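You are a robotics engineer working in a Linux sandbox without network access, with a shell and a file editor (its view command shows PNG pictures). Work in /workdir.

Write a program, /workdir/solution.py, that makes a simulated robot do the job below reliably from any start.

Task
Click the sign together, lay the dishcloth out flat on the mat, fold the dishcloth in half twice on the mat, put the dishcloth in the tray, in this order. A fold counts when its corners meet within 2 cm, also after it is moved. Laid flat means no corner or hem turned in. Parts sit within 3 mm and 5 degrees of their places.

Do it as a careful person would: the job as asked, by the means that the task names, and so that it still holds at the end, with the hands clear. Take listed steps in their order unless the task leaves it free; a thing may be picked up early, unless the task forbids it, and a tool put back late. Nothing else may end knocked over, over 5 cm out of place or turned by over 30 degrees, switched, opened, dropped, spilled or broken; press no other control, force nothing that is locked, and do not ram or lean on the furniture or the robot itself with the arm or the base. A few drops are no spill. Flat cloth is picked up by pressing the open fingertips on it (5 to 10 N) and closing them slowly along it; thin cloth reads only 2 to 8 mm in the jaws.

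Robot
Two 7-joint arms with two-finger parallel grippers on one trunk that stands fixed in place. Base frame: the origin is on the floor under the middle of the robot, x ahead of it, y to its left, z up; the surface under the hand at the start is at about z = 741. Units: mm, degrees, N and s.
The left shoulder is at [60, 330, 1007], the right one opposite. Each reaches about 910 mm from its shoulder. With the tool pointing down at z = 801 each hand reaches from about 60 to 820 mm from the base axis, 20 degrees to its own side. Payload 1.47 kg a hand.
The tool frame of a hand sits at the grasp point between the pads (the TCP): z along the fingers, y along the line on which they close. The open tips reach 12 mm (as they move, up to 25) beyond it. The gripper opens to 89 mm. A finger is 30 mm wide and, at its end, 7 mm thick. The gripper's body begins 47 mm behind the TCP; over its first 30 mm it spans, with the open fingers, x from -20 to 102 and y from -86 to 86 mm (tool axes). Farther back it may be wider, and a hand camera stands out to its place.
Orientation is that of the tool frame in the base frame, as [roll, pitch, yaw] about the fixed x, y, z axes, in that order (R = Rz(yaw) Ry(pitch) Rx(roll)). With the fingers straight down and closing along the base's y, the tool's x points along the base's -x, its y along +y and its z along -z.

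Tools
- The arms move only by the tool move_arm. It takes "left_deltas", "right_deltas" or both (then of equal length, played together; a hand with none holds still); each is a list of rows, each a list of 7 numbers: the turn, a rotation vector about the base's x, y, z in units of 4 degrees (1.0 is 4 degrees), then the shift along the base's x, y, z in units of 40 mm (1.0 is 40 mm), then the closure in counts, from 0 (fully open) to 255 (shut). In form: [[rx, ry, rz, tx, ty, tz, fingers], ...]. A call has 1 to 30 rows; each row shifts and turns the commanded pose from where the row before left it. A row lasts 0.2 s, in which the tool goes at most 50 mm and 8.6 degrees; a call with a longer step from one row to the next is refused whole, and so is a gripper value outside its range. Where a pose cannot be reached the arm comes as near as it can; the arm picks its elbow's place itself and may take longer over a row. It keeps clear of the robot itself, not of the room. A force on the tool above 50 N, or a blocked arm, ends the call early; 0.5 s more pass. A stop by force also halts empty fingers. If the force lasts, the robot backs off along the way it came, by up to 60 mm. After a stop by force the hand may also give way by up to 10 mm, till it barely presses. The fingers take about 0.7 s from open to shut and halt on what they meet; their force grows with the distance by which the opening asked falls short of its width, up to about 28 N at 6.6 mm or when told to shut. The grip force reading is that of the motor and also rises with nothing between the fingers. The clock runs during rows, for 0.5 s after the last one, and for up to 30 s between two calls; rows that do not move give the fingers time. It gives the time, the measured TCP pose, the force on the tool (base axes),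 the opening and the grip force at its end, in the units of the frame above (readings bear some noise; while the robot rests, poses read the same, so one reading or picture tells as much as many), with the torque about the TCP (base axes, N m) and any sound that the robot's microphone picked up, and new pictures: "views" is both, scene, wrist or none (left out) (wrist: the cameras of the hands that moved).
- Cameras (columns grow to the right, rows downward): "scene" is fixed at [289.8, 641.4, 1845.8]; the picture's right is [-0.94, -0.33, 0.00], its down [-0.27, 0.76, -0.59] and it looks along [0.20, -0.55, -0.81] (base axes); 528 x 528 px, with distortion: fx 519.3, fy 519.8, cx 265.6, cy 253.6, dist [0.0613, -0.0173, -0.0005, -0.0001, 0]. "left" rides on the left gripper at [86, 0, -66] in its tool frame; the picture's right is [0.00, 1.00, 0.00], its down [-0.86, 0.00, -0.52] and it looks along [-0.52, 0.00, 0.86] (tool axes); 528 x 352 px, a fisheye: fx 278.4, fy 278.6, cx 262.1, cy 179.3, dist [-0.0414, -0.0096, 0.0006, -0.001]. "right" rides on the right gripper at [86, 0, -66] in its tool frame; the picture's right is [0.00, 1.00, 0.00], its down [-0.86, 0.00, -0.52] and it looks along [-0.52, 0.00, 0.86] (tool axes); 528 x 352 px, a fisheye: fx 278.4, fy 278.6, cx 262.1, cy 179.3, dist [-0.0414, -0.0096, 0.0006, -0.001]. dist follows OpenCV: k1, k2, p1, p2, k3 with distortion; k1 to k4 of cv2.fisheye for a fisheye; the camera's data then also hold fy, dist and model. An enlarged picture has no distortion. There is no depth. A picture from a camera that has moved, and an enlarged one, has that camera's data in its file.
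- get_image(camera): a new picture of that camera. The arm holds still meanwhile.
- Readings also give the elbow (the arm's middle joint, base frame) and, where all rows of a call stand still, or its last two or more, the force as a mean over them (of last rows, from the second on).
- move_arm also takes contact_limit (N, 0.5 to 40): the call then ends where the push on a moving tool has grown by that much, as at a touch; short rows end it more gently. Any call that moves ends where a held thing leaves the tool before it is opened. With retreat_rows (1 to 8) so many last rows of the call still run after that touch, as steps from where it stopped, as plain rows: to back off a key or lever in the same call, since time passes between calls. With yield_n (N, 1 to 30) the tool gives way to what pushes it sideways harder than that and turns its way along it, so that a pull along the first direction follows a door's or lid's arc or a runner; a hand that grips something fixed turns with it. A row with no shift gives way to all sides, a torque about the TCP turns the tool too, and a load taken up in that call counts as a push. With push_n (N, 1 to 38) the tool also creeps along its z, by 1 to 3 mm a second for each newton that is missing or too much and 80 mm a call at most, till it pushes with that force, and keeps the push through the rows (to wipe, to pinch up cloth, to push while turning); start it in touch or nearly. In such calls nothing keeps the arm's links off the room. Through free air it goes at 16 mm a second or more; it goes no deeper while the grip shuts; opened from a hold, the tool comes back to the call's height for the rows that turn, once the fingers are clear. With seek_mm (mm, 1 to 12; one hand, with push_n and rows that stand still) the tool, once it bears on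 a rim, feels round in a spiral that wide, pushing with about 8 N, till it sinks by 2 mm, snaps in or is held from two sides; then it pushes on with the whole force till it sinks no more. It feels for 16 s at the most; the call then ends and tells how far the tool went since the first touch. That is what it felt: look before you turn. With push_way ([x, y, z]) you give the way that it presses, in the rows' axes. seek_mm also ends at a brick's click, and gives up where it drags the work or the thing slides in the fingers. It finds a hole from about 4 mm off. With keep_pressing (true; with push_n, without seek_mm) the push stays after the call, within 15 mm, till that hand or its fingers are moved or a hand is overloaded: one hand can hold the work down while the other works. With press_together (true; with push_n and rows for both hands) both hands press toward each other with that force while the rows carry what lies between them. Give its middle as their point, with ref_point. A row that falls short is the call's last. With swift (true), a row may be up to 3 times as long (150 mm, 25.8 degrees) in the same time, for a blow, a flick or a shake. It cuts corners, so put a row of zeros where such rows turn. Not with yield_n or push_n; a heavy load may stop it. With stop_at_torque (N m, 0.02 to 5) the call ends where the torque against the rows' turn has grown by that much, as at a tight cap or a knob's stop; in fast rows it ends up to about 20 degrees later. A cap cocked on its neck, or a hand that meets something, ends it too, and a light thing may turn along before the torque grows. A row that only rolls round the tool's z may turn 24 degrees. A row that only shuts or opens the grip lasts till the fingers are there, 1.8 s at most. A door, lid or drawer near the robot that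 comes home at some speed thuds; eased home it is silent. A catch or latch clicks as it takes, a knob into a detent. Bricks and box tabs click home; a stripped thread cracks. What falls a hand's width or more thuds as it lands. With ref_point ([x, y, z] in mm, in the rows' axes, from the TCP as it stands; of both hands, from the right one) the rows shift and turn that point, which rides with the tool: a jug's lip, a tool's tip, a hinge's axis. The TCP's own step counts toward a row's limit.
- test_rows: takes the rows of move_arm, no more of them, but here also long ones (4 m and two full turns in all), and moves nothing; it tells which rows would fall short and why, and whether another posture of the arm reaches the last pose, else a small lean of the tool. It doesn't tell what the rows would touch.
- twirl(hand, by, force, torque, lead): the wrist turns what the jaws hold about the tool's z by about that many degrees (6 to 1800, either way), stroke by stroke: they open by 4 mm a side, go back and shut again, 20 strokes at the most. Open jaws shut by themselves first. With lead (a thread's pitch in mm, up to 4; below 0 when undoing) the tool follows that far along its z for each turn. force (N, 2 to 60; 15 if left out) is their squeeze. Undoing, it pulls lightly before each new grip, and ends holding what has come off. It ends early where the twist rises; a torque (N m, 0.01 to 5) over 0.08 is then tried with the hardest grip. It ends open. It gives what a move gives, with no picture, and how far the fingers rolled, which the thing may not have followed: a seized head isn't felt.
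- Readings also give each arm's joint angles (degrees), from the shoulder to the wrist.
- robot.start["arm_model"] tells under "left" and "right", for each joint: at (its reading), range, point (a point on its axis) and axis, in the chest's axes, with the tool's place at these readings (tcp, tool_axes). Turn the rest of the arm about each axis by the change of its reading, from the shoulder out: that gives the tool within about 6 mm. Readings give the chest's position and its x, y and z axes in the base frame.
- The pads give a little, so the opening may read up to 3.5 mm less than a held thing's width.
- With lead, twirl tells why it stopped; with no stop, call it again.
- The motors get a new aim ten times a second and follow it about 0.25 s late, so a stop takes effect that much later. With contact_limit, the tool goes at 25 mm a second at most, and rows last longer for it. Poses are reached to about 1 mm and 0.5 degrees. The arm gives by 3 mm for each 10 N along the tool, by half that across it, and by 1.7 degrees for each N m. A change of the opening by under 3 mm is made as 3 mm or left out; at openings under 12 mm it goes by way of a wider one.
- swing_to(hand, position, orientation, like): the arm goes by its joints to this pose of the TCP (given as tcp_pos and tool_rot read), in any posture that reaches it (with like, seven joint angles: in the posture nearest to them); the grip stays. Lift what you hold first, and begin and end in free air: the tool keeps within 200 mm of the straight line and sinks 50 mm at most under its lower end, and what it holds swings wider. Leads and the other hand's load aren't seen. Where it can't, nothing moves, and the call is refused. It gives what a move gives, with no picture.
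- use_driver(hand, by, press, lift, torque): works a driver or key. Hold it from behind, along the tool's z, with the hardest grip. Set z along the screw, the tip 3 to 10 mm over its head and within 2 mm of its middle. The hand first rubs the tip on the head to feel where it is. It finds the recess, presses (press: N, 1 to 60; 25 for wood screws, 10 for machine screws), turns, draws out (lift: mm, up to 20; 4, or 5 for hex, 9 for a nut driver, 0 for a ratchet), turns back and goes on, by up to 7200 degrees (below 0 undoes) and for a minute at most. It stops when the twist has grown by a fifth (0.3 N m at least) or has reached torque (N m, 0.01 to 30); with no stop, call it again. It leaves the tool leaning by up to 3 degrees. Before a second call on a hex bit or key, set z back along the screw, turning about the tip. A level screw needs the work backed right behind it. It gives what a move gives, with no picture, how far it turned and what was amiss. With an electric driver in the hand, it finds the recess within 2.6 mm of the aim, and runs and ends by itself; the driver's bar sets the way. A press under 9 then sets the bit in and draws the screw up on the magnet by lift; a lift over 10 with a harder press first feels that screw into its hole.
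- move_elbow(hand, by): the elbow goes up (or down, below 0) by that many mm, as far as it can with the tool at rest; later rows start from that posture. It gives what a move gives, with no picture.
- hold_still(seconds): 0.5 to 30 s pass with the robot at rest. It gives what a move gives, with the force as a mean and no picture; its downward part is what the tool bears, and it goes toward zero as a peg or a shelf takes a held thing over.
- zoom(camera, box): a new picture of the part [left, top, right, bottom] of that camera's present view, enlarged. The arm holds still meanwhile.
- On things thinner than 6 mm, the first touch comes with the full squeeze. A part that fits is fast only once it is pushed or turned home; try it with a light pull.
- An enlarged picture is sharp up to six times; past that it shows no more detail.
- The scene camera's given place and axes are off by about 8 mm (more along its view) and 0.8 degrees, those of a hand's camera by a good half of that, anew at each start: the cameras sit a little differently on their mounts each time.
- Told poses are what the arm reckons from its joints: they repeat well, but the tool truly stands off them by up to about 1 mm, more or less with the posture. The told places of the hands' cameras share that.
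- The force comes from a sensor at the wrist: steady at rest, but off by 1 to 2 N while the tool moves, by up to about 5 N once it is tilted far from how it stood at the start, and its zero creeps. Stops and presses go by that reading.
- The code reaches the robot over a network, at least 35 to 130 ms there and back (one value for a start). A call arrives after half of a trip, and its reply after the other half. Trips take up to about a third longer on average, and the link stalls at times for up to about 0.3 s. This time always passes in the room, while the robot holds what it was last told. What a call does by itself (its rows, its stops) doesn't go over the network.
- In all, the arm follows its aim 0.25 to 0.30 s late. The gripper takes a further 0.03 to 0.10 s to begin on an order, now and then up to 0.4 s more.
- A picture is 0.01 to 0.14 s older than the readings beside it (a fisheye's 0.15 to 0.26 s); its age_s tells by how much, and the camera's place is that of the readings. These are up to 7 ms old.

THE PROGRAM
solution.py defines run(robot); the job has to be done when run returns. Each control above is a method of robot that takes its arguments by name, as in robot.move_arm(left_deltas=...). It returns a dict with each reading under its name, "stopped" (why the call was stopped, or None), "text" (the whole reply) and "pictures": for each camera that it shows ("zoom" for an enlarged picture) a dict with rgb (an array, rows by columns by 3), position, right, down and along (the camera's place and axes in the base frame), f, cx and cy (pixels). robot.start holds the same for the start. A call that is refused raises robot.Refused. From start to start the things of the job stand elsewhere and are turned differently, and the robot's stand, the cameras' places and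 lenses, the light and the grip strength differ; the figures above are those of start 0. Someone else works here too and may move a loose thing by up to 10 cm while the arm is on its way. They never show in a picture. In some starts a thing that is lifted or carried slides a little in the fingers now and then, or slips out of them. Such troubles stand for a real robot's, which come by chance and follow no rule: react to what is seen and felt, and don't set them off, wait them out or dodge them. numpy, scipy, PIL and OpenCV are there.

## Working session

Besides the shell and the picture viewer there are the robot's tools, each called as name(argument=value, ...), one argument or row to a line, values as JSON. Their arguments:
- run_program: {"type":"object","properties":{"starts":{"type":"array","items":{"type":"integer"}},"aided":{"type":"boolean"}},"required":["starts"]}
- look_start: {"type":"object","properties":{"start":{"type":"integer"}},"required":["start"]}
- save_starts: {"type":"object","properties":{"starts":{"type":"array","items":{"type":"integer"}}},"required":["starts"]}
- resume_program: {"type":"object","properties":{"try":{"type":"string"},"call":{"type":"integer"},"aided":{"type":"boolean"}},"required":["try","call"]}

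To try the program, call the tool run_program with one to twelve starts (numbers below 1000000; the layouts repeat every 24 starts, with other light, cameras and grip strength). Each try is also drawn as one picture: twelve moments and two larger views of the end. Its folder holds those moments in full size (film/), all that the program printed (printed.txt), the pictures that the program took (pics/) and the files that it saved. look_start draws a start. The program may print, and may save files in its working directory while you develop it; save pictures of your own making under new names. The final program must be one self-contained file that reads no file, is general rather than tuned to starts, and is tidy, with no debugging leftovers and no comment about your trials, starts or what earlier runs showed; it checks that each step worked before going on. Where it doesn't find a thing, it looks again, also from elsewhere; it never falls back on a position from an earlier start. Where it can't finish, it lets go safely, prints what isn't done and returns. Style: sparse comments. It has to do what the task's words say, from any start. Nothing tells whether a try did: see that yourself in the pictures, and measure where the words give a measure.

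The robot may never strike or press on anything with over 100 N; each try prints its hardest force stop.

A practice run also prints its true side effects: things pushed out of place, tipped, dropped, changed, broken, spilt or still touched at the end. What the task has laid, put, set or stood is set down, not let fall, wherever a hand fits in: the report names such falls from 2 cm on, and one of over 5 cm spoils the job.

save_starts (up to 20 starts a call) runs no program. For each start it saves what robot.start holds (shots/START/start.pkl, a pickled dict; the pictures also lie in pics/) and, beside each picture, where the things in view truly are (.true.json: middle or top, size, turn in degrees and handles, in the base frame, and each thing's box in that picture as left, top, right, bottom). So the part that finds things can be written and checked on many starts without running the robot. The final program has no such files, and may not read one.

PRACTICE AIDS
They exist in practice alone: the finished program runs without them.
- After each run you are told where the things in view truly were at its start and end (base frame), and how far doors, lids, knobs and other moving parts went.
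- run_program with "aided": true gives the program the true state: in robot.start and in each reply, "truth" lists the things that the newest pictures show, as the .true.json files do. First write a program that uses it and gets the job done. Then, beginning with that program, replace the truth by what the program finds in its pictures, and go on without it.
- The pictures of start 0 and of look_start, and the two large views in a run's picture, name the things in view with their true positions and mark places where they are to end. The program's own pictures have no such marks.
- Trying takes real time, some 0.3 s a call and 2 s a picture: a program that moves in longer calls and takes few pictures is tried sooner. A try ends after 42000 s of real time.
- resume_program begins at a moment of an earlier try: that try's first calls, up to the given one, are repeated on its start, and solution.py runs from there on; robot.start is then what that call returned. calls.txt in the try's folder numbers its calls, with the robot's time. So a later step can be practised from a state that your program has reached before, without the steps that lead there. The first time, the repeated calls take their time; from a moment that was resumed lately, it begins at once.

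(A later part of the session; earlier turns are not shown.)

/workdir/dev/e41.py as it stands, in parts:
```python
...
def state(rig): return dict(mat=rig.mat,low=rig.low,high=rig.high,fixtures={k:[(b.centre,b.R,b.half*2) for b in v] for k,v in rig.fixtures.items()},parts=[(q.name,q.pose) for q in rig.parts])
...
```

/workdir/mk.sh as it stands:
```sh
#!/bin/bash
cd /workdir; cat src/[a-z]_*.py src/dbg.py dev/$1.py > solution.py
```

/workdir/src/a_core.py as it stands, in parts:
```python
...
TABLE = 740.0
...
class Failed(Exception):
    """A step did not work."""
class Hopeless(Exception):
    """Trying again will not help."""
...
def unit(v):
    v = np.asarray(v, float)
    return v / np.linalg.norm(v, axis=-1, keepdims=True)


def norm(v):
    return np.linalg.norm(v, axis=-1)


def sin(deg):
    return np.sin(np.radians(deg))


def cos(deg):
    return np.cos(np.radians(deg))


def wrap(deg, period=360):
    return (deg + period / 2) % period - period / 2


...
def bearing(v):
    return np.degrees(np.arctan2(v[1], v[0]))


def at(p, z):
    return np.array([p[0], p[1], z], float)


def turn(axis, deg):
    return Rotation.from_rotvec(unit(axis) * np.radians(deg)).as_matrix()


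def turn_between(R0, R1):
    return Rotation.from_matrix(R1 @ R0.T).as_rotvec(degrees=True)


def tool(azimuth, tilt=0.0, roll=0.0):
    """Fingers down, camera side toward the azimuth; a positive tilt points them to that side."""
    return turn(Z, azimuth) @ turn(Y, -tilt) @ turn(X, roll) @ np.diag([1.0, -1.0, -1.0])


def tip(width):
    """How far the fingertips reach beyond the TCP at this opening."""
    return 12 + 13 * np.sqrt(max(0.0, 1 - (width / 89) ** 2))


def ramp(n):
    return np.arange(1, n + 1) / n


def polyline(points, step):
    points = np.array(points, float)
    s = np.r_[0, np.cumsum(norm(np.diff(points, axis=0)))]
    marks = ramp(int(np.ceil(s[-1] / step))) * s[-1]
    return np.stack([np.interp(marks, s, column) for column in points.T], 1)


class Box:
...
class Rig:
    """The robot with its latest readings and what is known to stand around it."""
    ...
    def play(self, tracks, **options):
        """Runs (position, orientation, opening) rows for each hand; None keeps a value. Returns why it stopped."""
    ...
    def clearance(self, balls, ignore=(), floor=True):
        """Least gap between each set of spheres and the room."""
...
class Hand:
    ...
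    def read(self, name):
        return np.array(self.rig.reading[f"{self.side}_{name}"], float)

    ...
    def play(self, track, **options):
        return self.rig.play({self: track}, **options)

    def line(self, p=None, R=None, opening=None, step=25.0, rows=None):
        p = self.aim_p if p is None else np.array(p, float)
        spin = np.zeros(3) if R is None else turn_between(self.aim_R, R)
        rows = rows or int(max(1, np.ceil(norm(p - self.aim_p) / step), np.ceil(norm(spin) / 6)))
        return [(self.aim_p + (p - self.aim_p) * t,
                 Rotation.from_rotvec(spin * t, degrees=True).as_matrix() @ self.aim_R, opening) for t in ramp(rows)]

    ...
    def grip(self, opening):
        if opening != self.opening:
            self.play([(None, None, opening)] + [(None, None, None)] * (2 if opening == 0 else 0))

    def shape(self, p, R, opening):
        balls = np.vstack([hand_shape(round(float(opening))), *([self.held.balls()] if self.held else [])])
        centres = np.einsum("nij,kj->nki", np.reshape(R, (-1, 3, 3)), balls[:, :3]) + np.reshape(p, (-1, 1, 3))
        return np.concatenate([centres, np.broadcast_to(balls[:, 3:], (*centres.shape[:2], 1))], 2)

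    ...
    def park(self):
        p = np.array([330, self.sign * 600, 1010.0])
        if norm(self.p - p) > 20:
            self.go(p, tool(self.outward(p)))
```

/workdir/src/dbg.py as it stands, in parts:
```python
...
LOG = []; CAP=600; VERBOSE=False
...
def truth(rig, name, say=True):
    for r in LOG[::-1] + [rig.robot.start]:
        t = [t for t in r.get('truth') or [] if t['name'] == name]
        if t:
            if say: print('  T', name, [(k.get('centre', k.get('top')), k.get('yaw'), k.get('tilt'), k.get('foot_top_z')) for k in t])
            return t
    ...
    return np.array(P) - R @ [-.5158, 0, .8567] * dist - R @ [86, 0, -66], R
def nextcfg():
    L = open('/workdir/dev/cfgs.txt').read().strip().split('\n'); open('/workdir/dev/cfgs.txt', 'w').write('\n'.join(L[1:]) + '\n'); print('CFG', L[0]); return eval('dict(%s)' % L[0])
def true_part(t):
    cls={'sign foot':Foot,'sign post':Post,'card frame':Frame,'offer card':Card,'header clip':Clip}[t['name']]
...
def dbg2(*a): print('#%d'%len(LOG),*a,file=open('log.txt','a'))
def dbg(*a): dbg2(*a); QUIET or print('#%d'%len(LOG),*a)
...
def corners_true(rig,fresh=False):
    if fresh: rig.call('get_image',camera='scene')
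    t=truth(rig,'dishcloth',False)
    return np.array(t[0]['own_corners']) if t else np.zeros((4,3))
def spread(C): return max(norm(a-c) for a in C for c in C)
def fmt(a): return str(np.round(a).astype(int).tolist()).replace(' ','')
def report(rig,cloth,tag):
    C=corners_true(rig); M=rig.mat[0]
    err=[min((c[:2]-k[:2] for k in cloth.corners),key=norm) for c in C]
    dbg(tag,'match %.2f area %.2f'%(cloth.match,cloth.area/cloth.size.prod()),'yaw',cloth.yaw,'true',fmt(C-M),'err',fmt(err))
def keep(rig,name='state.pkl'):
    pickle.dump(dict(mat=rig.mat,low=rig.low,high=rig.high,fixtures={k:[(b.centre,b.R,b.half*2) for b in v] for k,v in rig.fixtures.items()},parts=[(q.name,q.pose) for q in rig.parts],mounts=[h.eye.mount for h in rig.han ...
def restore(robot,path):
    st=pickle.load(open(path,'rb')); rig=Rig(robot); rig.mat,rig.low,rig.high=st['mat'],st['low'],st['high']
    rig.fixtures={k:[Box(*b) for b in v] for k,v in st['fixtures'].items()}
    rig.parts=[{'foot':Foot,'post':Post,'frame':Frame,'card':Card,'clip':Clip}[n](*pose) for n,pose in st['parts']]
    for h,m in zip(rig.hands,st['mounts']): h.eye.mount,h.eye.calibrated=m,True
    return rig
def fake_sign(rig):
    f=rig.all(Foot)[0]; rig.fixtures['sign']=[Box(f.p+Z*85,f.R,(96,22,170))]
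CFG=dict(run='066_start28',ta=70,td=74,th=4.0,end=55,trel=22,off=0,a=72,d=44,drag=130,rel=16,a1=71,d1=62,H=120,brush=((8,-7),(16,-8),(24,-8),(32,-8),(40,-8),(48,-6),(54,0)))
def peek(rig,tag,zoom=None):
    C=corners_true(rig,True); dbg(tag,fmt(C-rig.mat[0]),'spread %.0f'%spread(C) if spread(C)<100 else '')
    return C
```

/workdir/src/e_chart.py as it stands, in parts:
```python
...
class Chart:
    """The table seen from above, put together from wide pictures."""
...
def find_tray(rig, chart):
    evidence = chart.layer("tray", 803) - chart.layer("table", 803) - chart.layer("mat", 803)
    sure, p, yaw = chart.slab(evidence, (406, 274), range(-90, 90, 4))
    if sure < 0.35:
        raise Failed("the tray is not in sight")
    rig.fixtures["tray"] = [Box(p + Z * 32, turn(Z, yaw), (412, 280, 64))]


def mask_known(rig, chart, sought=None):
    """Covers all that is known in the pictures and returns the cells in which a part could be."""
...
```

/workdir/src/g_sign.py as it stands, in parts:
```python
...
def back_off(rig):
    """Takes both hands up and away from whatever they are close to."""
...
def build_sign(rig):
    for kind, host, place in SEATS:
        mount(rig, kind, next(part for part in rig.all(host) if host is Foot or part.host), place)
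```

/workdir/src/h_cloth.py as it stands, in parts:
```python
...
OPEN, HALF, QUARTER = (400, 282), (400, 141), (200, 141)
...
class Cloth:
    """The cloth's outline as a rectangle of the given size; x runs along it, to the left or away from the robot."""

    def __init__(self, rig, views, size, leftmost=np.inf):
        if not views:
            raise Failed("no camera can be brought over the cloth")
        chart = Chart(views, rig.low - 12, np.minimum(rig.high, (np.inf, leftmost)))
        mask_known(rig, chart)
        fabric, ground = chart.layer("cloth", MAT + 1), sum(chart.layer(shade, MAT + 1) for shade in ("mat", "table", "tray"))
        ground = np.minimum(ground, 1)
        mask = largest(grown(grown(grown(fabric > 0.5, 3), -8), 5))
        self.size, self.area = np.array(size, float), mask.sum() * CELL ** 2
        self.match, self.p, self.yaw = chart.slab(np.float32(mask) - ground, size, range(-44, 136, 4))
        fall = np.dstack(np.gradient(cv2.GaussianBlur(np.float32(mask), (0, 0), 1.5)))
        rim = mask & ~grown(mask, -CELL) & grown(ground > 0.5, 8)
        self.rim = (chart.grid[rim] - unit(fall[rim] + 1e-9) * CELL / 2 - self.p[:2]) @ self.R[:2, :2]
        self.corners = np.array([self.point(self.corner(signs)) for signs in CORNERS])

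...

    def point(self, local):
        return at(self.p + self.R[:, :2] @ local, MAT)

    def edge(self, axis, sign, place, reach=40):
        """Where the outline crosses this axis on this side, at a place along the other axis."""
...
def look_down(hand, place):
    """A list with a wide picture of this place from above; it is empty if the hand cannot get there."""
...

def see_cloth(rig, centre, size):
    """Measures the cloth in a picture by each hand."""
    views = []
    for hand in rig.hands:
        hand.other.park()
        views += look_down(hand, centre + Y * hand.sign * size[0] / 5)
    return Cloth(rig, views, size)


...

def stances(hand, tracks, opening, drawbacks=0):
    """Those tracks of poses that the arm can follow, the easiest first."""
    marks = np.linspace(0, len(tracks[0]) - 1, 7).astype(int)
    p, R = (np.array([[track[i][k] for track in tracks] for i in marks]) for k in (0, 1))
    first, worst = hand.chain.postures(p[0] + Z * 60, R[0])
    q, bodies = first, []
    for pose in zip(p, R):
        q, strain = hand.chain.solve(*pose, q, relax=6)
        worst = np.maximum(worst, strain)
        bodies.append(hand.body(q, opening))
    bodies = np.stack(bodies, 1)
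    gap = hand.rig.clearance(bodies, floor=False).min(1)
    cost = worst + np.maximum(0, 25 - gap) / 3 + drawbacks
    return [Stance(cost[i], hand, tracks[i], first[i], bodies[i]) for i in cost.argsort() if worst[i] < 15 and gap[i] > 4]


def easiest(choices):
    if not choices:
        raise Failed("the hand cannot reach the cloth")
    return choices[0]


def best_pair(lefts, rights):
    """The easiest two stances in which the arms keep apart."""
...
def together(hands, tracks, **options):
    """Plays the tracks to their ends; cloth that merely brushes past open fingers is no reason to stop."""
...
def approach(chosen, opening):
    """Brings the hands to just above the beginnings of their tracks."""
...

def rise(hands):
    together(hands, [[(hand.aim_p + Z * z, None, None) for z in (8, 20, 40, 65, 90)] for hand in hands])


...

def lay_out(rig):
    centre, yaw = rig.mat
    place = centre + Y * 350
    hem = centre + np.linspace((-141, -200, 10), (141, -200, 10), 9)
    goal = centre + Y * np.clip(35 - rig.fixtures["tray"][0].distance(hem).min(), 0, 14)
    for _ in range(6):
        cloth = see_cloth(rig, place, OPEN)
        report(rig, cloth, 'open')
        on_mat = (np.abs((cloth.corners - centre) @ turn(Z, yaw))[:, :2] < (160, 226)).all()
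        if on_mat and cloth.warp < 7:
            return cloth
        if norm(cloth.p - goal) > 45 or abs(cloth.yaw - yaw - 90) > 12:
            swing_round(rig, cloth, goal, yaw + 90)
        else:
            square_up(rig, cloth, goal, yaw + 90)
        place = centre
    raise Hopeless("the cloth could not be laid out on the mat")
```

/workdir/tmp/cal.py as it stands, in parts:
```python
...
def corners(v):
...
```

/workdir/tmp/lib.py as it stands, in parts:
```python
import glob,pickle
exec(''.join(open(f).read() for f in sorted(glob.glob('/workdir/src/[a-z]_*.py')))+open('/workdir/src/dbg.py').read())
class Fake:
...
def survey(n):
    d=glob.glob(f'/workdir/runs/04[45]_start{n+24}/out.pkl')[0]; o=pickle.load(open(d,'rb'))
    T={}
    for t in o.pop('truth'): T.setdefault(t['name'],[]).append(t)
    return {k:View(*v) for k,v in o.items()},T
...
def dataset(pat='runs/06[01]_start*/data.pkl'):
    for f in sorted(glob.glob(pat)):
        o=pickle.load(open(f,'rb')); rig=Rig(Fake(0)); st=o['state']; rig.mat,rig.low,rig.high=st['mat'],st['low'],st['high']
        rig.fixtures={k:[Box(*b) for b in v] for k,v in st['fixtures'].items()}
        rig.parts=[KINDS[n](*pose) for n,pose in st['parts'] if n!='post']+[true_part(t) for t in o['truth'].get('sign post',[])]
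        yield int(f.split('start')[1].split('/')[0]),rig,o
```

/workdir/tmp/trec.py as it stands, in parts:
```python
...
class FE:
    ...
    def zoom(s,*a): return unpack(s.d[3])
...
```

```bash
cd /workdir; python3 - <<'P'
s=open('src/h_cloth.py').read()
a=s.index("    def __init__(self, rig, views, size, leftmost=np.inf):"); b=s.index("        fabric, ground =")
s=s[:a]+'''    def __init__(self, chart, size):
'''+s[b:]
s=s.replace('''        ground = np.minimum(ground, 1)
''','''        ground = np.minimum(ground, 1)
''')
s=s.replace('''    def point(self, local):''','''    def is_neat(self, match=0.88):
        return self.match > match and 0.9 < self.area / self.size.prod() < 1.15

    def point(self, local):''')
s=s.replace('''def see_cloth(rig, centre, size):''','''def bare_chart(rig, views, leftmost=np.inf):
    if not views:
        raise Failed("no camera can be brought over the cloth")
    chart = Chart(views, rig.low - 12, np.minimum(rig.high, (np.inf, leftmost)))
    mask_known(rig, chart)
    return chart


def see_cloth(rig, centre, size):''')
s=s.replace("return Cloth(rig, views, size)","return Cloth(bare_chart(rig, views), size)")
s=s.replace("marks = np.linspace(0, len(tracks[0]) - 1, 7).astype(int)","marks = np.linspace(0, len(tracks[0]) - 1, marks).astype(int)")
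s=s.replace("def stances(hand, tracks, opening, drawbacks=0):","def stances(hand, tracks, opening, drawbacks=0, marks=7):")
s=s.replace('''def rise(hands):''','''def rise(hands):''')
open('src/h_cloth.py','w').write(s)
P
cat > src/i_fold.py <<'E'


# ---------------------------------------------------------------- folding

def pinch(hands):
    closing = [(None, None, 50)] * 5 + [(None, None, 50 * (1 - t)) for t in ramp(8)] + [(None, None, 0)] * 2
    together(hands, [closing] * len(hands), push_n=6)
    dbg('pinch', [float(hand.width) for hand in hands])
    if min(hand.width for hand in hands) < 1.2:
        together(hands, [[(hand.aim_p + Z * 6, None, w) for w in (20, 40, 50, 50)] for hand in hands])
        rise(hands)
        raise Failed("the cloth was not pinched")


def fold_lengthwise(rig, cloth):
    """Pinches both ends of the middle line, lifts the cloth till it hangs double and lays it down away from the robot."""
    ends = (cloth.corners[1] + cloth.corners[2]) / 2, (cloth.corners[0] + cloth.corners[3]) / 2
    along = unit(ends[0] - ends[1])
    away = np.cross(along, Z)
    back = (rig.mat[0] - (ends[0] + ends[1]) / 2) @ away - 170
    lift = [(0, 151 * t) for t in ramp(12)] + [(back * (1 - cos(180 * t)) / 2, 151) for t in ramp(12)] + [(back, 151)] * 3
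    lay = polyline([(back, 151), (back + 20, 141), (back + 160, 101), (back + 251, 4)], 16)
    choices = []
    for hand, end in zip(rig.hands, ends):
        p = end - along * hand.sign * 22 + Z * tip(50)
        choices.append(stances(hand, [[(p + away * d + Z * z, tool(bearing(along) + spin)) for d, z in [(0, 0), *lift, *lay]]
                                      for spin in (0, 180)], 50))
    hands = approach(best_pair(*choices), 50)
    pinch(hands)
    starts = [hand.aim_p for hand in hands]
    for path in (lift, lay):
        together(hands, [[(p + away * d + Z * z, None, None) for d, z in path] for p in starts])
    together(hands, [[(hand.aim_p + away * w / 2, None, w) for w in (10, 20, 30, 40, 50, 50)] for hand in hands])
    rise(hands)


def scoop_place(cloth, end, bite):
    """Where the tool starts to scoop the middle of this end of the cloth."""
    side = cloth.edge(1, 1, end * (cloth.size[0] / 2 - 35)) - 71
    return cloth.point((cloth.edge(0, end, side, 25) - end * (bite / 2 - 4), side)) + Z * (tip(bite + 8) + 2)


def scoop(stance, outward, bite, thickness, least):
    """Takes all layers at an edge: one finger holds them down while the other, bearing on the mat, sweeps them up."""
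    hand, opening, (p, R), axis = stance.hand, bite + 8, stance.track[0], np.cross(outward, Z)
    roll = np.degrees(thickness / (opening + 7))
    approach([stance], opening)
    hand.play(hand.line(R=turn(axis, -roll) @ R) + [(None, None, None)] * 3)
    idle, unloaded = hand.torque, hand.force
    for _ in range(5):
        together([hand], [[(None, turn(axis, -roll) @ R, None)] * 6], push_n=11)
        load = hand.force - unloaded
        lever = (1000 * (hand.torque - idle) @ axis - tip(opening) * load @ outward) / max(load[2], 3)
        dbg2('lever %.1f roll %.2f' % (lever, roll), hand.p)
        if abs(lever - CFG['lever']) < 4:
            break
        roll += (CFG['lever'] - lever) / 29
    start = hand.aim_p
    sweep = [(start - outward * opening / 2 * t, turn(axis, -roll - 2.2 * t) @ R, opening * (1 - t)) for t in ramp(CFG['sweep'])]
    together([hand], [sweep + [(None, None, 0)] * 6], push_n=11)
    w, low = float(hand.width), hand.aim_p
    together([hand], [hand.line(low + Z * 30 - outward * 3, R, step=8) + [(None, None, None)] * 2])
    dbg('scoop', w, float(hand.width))
    if hand.width < least:
        together([hand], [hand.line(low + Z * 10, step=8) + [(low + Z * 10 + outward * w / 2, None, w) for w in range(14, 85, 14)]])
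        rise([hand])
        raise Failed("not all layers of the cloth were taken")


def fold_across(rig, strip, bite):
    """Scoops up the left end, draws the strip along and turns that end over onto the other."""
    c = CFG
    hand, along = rig.left, strip.R[:, 0]
    p = scoop_place(strip, 1, bite)
    choices = stances(hand, [[(p + along * d, tool(bearing(along) + spin)) for d in (0, 130, -230)] for spin in (90, -90)], 56)
    scoop(easiest(choices), along, bite, 1.6, 4.0)
    together([hand], [hand.line(hand.aim_p + along * 130 + Z * 10, step=14)])
    tail = strip.point((-81, 0))
    rest = Cloth(bare_chart(rig, look_down(rig.right, tail), tail[1] + 200), QUARTER)
    rig.right.park()
    side = rest.edge(1, 1, -65) - 71
    end = rest.point((rest.edge(0, -1, side + 20, 40) + bite + c['d1'], side)) + Z * (16 + tip(0))
    dbg2('rest', rest.yaw, round(rest.match, 2), fmt(rest.corners[3] - rig.mat[0]), 'aim', fmt(end - rig.mat[0]))
    begin, R, twist = hand.aim_p, hand.aim_R, wrap(rest.yaw - strip.yaw, 180)
    together([hand], [[(begin + (end - begin) * (1 - cos(180 * t)) / 2 + Z * 120 * sin(180 * t), turn(Z, twist * t) @ R, None)
                       for t in ramp(28)]])
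    # The outer finger stays put as a backstop while the end unrolls, then brushes over it.
    release = [(end - along * w / 2, None, w) for w in (12, 20, 30, 40, 50, 60, 70, 70)]
    brush = [(end - along * (35 + d) - Z * z, None, None) for d, z in polyline([(0, 0), (10, 8), (42, 8), (54, 0)], 9)]
    together([hand], [release + brush])
    rise([hand])


def see_tray(rig):
    """Places the tray afresh and returns a chart of it."""
    rig.left.park()
    tray = rig.fixtures["tray"][0]
    views = [view for d in (-70, 70) for view in look_down(rig.right, at(tray.centre, TABLE) + tray.R[:, 0] * d)]
    if not views:
        raise Failed("no camera can be brought over the tray")
    find_tray(rig, Chart(views))
    centre = rig.fixtures["tray"][0].centre
    return Chart(views, centre - (210, 130, 0), centre + (210, 130, 0))


@contextlib.contextmanager
def hollow_tray(rig):
    """Lets the tray count by its sloping walls alone."""
    tray = rig.fixtures["tray"][0]
    rig.fixtures["tray"] = [Box(tray.centre + tray.R[:, axis] * sign * (tray.half[axis] - inset), tray.R @ turn((Y, -X)[axis], sign * lean),
                                np.where(np.arange(3) == axis, 6, (*(2 * tray.half[:2]), 64 / cos(lean))))
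                            for axis, inset, lean in ((0, 33, 45), (1, 22, 32)) for sign in (1, -1)]
    try:
        yield tray
    finally:
        rig.fixtures["tray"] = [tray]


def ways_into(tray, p, outward, hang):
    """Tracks that lift the cloth by its end, carry it and lay it down along the tray, the tool leaning ahead of it."""
    lay = polyline([(-150, hang + 75), (-115, hang + 5), (-60, hang - 30), (30, 22)], 14)
    for way, spin, lean in itertools.product((-1, 1), (90, -90), (45, 36)):
        ahead, R = tray.R[:, 0] * way, tool(bearing(outward) + spin)
        axis, twist = np.cross(Z, ahead), wrap(bearing(ahead) - bearing(outward))
        leaning = turn(axis, lean) @ turn(Z, twist) @ R
        laying = [(at(tray.centre, 744) + ahead * d + Z * z - leaning[:, 2] * tip(0), leaning) for d, z in lay]
        top = p + Z * (hang + 45) - outward * 40
        lifting = [(p + (top - p) * t, R) for t in ramp(12)]
        carrying = [(top + (laying[0][0] - top) * t + Z * 30 * sin(180 * t), turn(axis, lean * t) @ turn(Z, twist * t) @ R)
                    for t in (1 - cos(180 * ramp(30))) / 2]
        parted = laying[-1][0] + turn(axis, lean) @ -ahead * 14
        leaving = [(parted + ahead * 70 * t + Z * 24 * max(0, t - 0.5), leaning) for t in ramp(8)]
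        yield [(p, R), *lifting, *carrying, *laying, *leaving], (45 - lean) / 3 + way


def put_away(rig, quarter, bite):
    """Scoops up the cloth by its open end and lays it into the tray, where that end unrolls over the lower finger."""
    hand, outward = rig.right, -quarter.R[:, 0]
    p = scoop_place(quarter, -1, bite)
    with hollow_tray(rig) as tray:
        tracks, drawbacks = zip(*ways_into(tray, p - outward * (bite / 2 + 7) + Z * 30, outward, 215 - bite))
        stance = easiest(stances(hand, [[(p, track[0][1]), *track] for track in tracks], 34, np.array(drawbacks), 24))
    dbg('way', stance.cost.round(1), stance.track[-1][1][:, 2])
    scoop(stance, outward, bite, 4.0, 5.3)
    rows = [(p, R, None) for p, R in stance.track[2:]]
    together([hand], [rows[:42] + [(None, None, None)] * 4])
    together([hand], [rows[42:-8]])
    dbg('laid', float(hand.width))
    up = hand.aim_R[:, 1] * np.sign(hand.aim_R[2, 1])
    together([hand], [[(hand.aim_p + up * (w - 6) / 2, None, w) for w in (14, 22, 34, 34)] + rows[-8:]])
    rise([hand])
E
cat > src/j_main.py <<'E'


# ---------------------------------------------------------------- the job

def persist(rig, step):
    """Runs a step, which begins by looking, until it has worked."""
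    for attempt in range(3):
        try:
            return step(rig, attempt)
        except Failed as why:
            print(f"Trying again: {why}.")
            back_off(rig)
    raise Hopeless("it failed three times")


def first_fold(rig, attempt):
    fold_lengthwise(rig, lay_out(rig, rig.mat[0] + Y * (0 if attempt else 350)))


def second_fold(rig, attempt):
    strip = see_cloth(rig, rig.mat[0] + X * 35, HALF)
    report(rig, strip, 'strip')
    if not strip.is_neat():
        raise Failed("the first fold is not neat")
    fold_across(rig, strip, CFG['d'] + 4 * attempt)


def into_tray(rig, attempt):
    see_tray(rig)
    quarter = see_cloth(rig, rig.mat[0] + X * 35, QUARTER)
    report(rig, quarter, 'quarter'); rig.right.eye.zoom(quarter.p, 260)
    if not quarter.is_neat():
        raise Failed("the second fold is not neat")
    put_away(rig, quarter, CFG['td'] + 3 * attempt)
    laid = Cloth(see_tray(rig), QUARTER)
    report(rig, laid, 'tray'); rig.right.eye.zoom(laid.p, 300)
E
python3 - <<'P'
s=open('/workdir/src/h_cloth.py').read()
s=s.replace('''def lay_out(rig):
    centre, yaw = rig.mat
    place = centre + Y * 350
''','''def lay_out(rig, place):
    centre, yaw = rig.mat
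''')
open('/workdir/src/h_cloth.py','w').write(s)
s=open('/workdir/src/dbg.py').read()
a=s.index("CFG=dict("); b=s.index("def peek")
s=s[:a]+"CFG=dict(run='066_start28',td=74,d=44,d1=18,lever=5,sweep=10)\n"+s[b:]
a=s.index("def report("); b=s.index("def keep")
s=s[:a]+'''ORDER=[]
def report(rig,cloth,tag):
    C=corners_true(rig,True); M=rig.mat[0]; head='%s m%.2f a%.2f yaw %.0f'%(tag,cloth.match,cloth.area/cloth.size.prod(),cloth.yaw)
    if not C.any(): return dbg(head)
    dbg2(tag,fmt(C-M))
    if tag in ('open','cover'):
        err=max(min(norm(c[:2]-k[:2]) for k in cloth.corners) for c in C)
        return dbg(head,'at',fmt((cloth.p-M)[:2]),'warp %.0f err %.0f'%(cloth.warp,err))
    if tag=='strip':
        i=np.argsort(C[:,1]); a,b=i[:2][np.argsort(C[i[:2],2])],i[2:][np.argsort(C[i[2:],2])]; ORDER[:]=[a[0],a[1],b[1],b[0]]
        return dbg(head,'top-bottom',fmt(C[a[1]]-C[a[0]]),fmt(C[b[1]]-C[b[0]]))
    L=C[ORDER or [1,0,3,2]]; out=cloth.R[:,0]*np.sign((L.mean(0)-cloth.p)@cloth.R[:,0]); side=cloth.R[:,1]*np.sign((L.mean(0)-cloth.p)@cloth.R[:,1])
    dbg(head,'L2,3,4-L1',fmt((L[1:]-L[0])@np.array([out,side,Z]).T),'SPREAD %.0f'%spread(C))
'''+s[b:]
s=s.replace('''def nextcfg():
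    L = open''','''def nextcfg():
    import fcntl; lock=open('/workdir/dev/lock','w'); fcntl.flock(lock,fcntl.LOCK_EX)
    L = open''').replace("CAP=600","CAP=1300")
open('/workdir/src/dbg.py','w').write(s)
P
cat > dev/e54.py <<'E'
def run(robot):
    global QUIET,CAP; QUIET=True; c=CFG; c.update(nextcfg())
    steps=dict(flat=first_fold,strip=second_fold,quarter=into_tray)
    if c.get('stage'): rig=restore(robot,'/workdir/runs/%s/state.pkl'%c['run'])
    else:
        rig=Rig(robot); survey(rig)
        try:
            if c.get('nosign'): fake_sign(rig)
            else: build_sign(rig)
        except (Failed,Hopeless) as why:
            print('SIGN FAILED',why); CAP+=400
            for h in rig.hands: h.held=None; h.grip(60)
            back_off(rig)
        keep(rig); print('sign at #%d'%len(LOG),[fmt(np.array(t['centre'])-rig.mat[0]-(225,100,-741)) for n in ('card frame','offer card','header clip') for t in (truth(rig,n,False) or [])])
    QUIET=False
    try:
        for k in list(steps)[list(steps).index(c.get('stage','flat')):]: persist(rig,steps[k])
    except (Failed,Hopeless) as why: print('FAILED',why)
    CAP+=50
    for h in rig.hands: h.park()
E
cat > tmp/t_way.py <<'E'
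exec(open('/workdir/tmp/lib.py').read())
import time
for n,rig,o in dataset():
    fake_sign(rig); rig.parts=[]
    hand=rig.right; outward=-Y; p=rig.mat[0]+(25,-40,14); bite=74; t0=time.time()
    with hollow_tray(rig) as tray:
        tracks, drawbacks = zip(*ways_into(tray, p - outward * (bite / 2 + 7) + Z * 30, outward, 215 - bite))
        S=stances(hand, [[(p, track[0][1]), *track] for track in tracks], 34, np.array(drawbacks), 24)
    steps=max(max(norm(a[0]-b[0]) for a,b in zip(t,t[1:])) for t in tracks); rot=max(max(norm(turn_between(a[1],b[1])) for a,b in zip(t,t[1:])) for t in tracks)
    print(n%24,fmt(tray.centre[:2]),[(round(float(s.cost),1),round(float(s.track[-1][1][0,2]),1)) for s in S][:4],round(steps),round(rot,1),round(time.time()-t0,1))
E
python3 tmp/t_way.py
```

```text
1 [532,-390] [(10.9, 0.6), (14.0, 0.6)] 24 5.4 0.2
2 [612,-446] [(7.7, 0.6), (7.7, 0.6)] 24 5.4 0.2
4 [490,-582] [(8.3, 0.6)] 26 5.4 0.2
8 [520,-418] [(10.9, 0.6)] 26 5.4 0.2
9 [558,-558] [(8.7, 0.6)] 26 5.3 0.2
11 [566,-364] [(9.7, 0.6), (9.7, 0.6)] 27 5.4 0.2
0 [542,-542] [(7.7, 0.6)] 27 5.7 0.2
3 [542,-540] [(8.8, 0.6), (11.0, 0.6)] 26 5.8 0.2
5 [524,-486] [(8.4, 0.6)] 26 5.7 0.2
7 [500,-432] [(10.1, -0.6), (12.6, 0.6)] 26 5.5 0.2
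10 [590,-468] [(8.4, 0.6), (12.2, 0.6)] 27 5.3 0.2
6 [474,-392] [(8.3, -0.6), (13.1, 0.6)] 26 5.3 0.2
12 [510,-452] [(11.4, 0.6)] 26 5.4 0.2
14 [628,-490] [(9.1, 0.6), (9.5, 0.6)] 27 5.5 0.2
15 [496,-446] [(10.5, -0.6)] 28 5.9 0.2
16 [606,-522] [(8.0, 0.6), (8.0, 0.6)] 28 5.7 0.2
18 [556,-386] [(9.7, 0.6), (12.1, 0.6)] 26 5.4 0.2
19 [552,-320] [(11.6, 0.6)] 24 5.7 0.2
21 [552,-486] [(9.9, 0.6)] 28 5.3 0.2
22 [540,-422] [(10.3, 0.6), (10.5, 0.6)] 27 5.6 0.2
13 [502,-434] [(9.0, -0.6), (9.9, 0.6)] 25 5.5 0.2
17 [492,-424] [(8.7, -0.6), (17.9, 0.6)] 27 5.7 0.2
20 [522,-480] [(10.4, 0.6)] 27 5.4 0.2
```

```bash
cd /workdir; python3 - <<'P'
s=open('src/i_fold.py').read()
s=s.replace("(-115, hang + 5), (-60, hang - 30), (30, 22)]","(-125, hang + 5), (-76, hang - 30), (14, 22)]")
s=s.replace("Z * 24 * max(0, t - 0.5)","Z * 36 * max(0, t - 0.4)")
open('src/i_fold.py','w').write(s)
P
cat >> tmp/t_way.py <<'E'
with hollow_tray(rig) as tray:
    for t in tracks:
        b=hand.shape(np.array([x[0] for x in t]),np.array([x[1] for x in t]),34); g=rig.clearance(b,floor=False); print(g.argmin(),len(t),g.min().round(1),(b[...,2]-b[...,3]).min().round(1)-744)
E
python3 tmp/t_way.py
```

```text
1 [532,-390] [(5.5, 0.7), (5.6, 0.7), (6.2, 0.6), (6.3, 0.6)] 24 5.4 0.2
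2 [612,-446] [(1.9, 0.7), (2.3, 0.7), (4.4, 0.6), (4.4, 0.6)] 24 5.4 0.2
4 [490,-582] [(3.7, 0.7), (4.4, 0.6)] 27 5.4 0.2
8 [520,-418] [(5.8, 0.7), (5.8, -0.6), (7.0, 0.6)] 26 5.4 0.2
9 [558,-558] [(3.9, 0.7), (4.8, 0.6)] 27 5.3 0.2
11 [566,-364] [(3.8, 0.7), (3.8, 0.7), (5.1, 0.6), (5.1, 0.6)] 27 5.4 0.2
0 [542,-542] [(3.3, 0.7), (3.8, 0.6)] 27 5.7 0.2
3 [542,-540] [(3.4, 0.7), (4.0, 0.7), (4.7, 0.6), (5.1, 0.6)] 27 5.8 0.2
5 [524,-486] [(3.8, 0.7), (4.5, 0.6), (8.0, -0.6)] 26 5.7 0.2
7 [500,-432] [(4.4, -0.6), (7.7, 0.7), (8.6, 0.6)] 26 5.5 0.2
10 [590,-468] [(3.1, 0.7), (3.3, 0.7), (5.3, 0.6), (5.5, 0.6)] 27 5.3 0.2
6 [474,-392] [(3.5, -0.7), (4.3, -0.6), (7.8, 0.7), (9.0, 0.6)] 27 5.3 0.2
12 [510,-452] [(5.5, -0.6), (6.2, 0.7), (7.5, 0.6)] 26 5.4 0.2
14 [628,-490] [(2.8, 0.7), (4.0, 0.7), (4.4, 0.6), (5.6, 0.6)] 27 5.5 0.2
15 [496,-446] [(4.4, -0.6), (7.1, 0.7), (7.1, 0.7), (8.1, 0.6)] 29 5.9 0.2
16 [606,-522] [(1.8, 0.7), (2.3, 0.7), (4.6, 0.6), (4.8, 0.6)] 28 5.7 0.2
18 [556,-386] [(4.5, 0.7), (4.5, 0.7), (5.2, 0.6), (6.2, 0.6)] 26 5.4 0.2
19 [552,-320] [(5.4, 0.6), (5.4, 0.7), (6.2, 0.7), (7.8, 0.6)] 24 5.7 0.2
21 [552,-486] [(4.9, 0.7), (6.0, 0.6)] 28 5.3 0.2
22 [540,-422] [(4.6, 0.7), (4.7, 0.7), (5.8, 0.6), (5.9, 0.6)] 27 5.6 0.2
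13 [502,-434] [(4.4, -0.6), (4.8, 0.7), (6.0, 0.6)] 25 5.5 0.2
17 [492,-424] [(4.3, -0.6), (8.9, 0.6), (9.3, 0.6)] 27 5.7 0.2
20 [522,-480] [(5.2, 0.7), (6.4, 0.6)] 27 5.4 0.2
69 70 19.4 7.2000000000000455
69 70 31.3 10.100000000000023
69 70 19.4 7.2000000000000455
69 70 31.3 10.100000000000023
69 70 19.4 7.2000000000000455
69 70 31.3 10.100000000000023
69 70 19.4 7.2000000000000455
69 70 31.3 10.100000000000023
```

```bash
cd /workdir; ./mk.sh e54; python3 -c "
print('\n'.join(['v=0']*12))" > dev/cfgs.txt; python3 -m pyflakes solution.py 2>/dev/null | head
```

```text
(no output)
```

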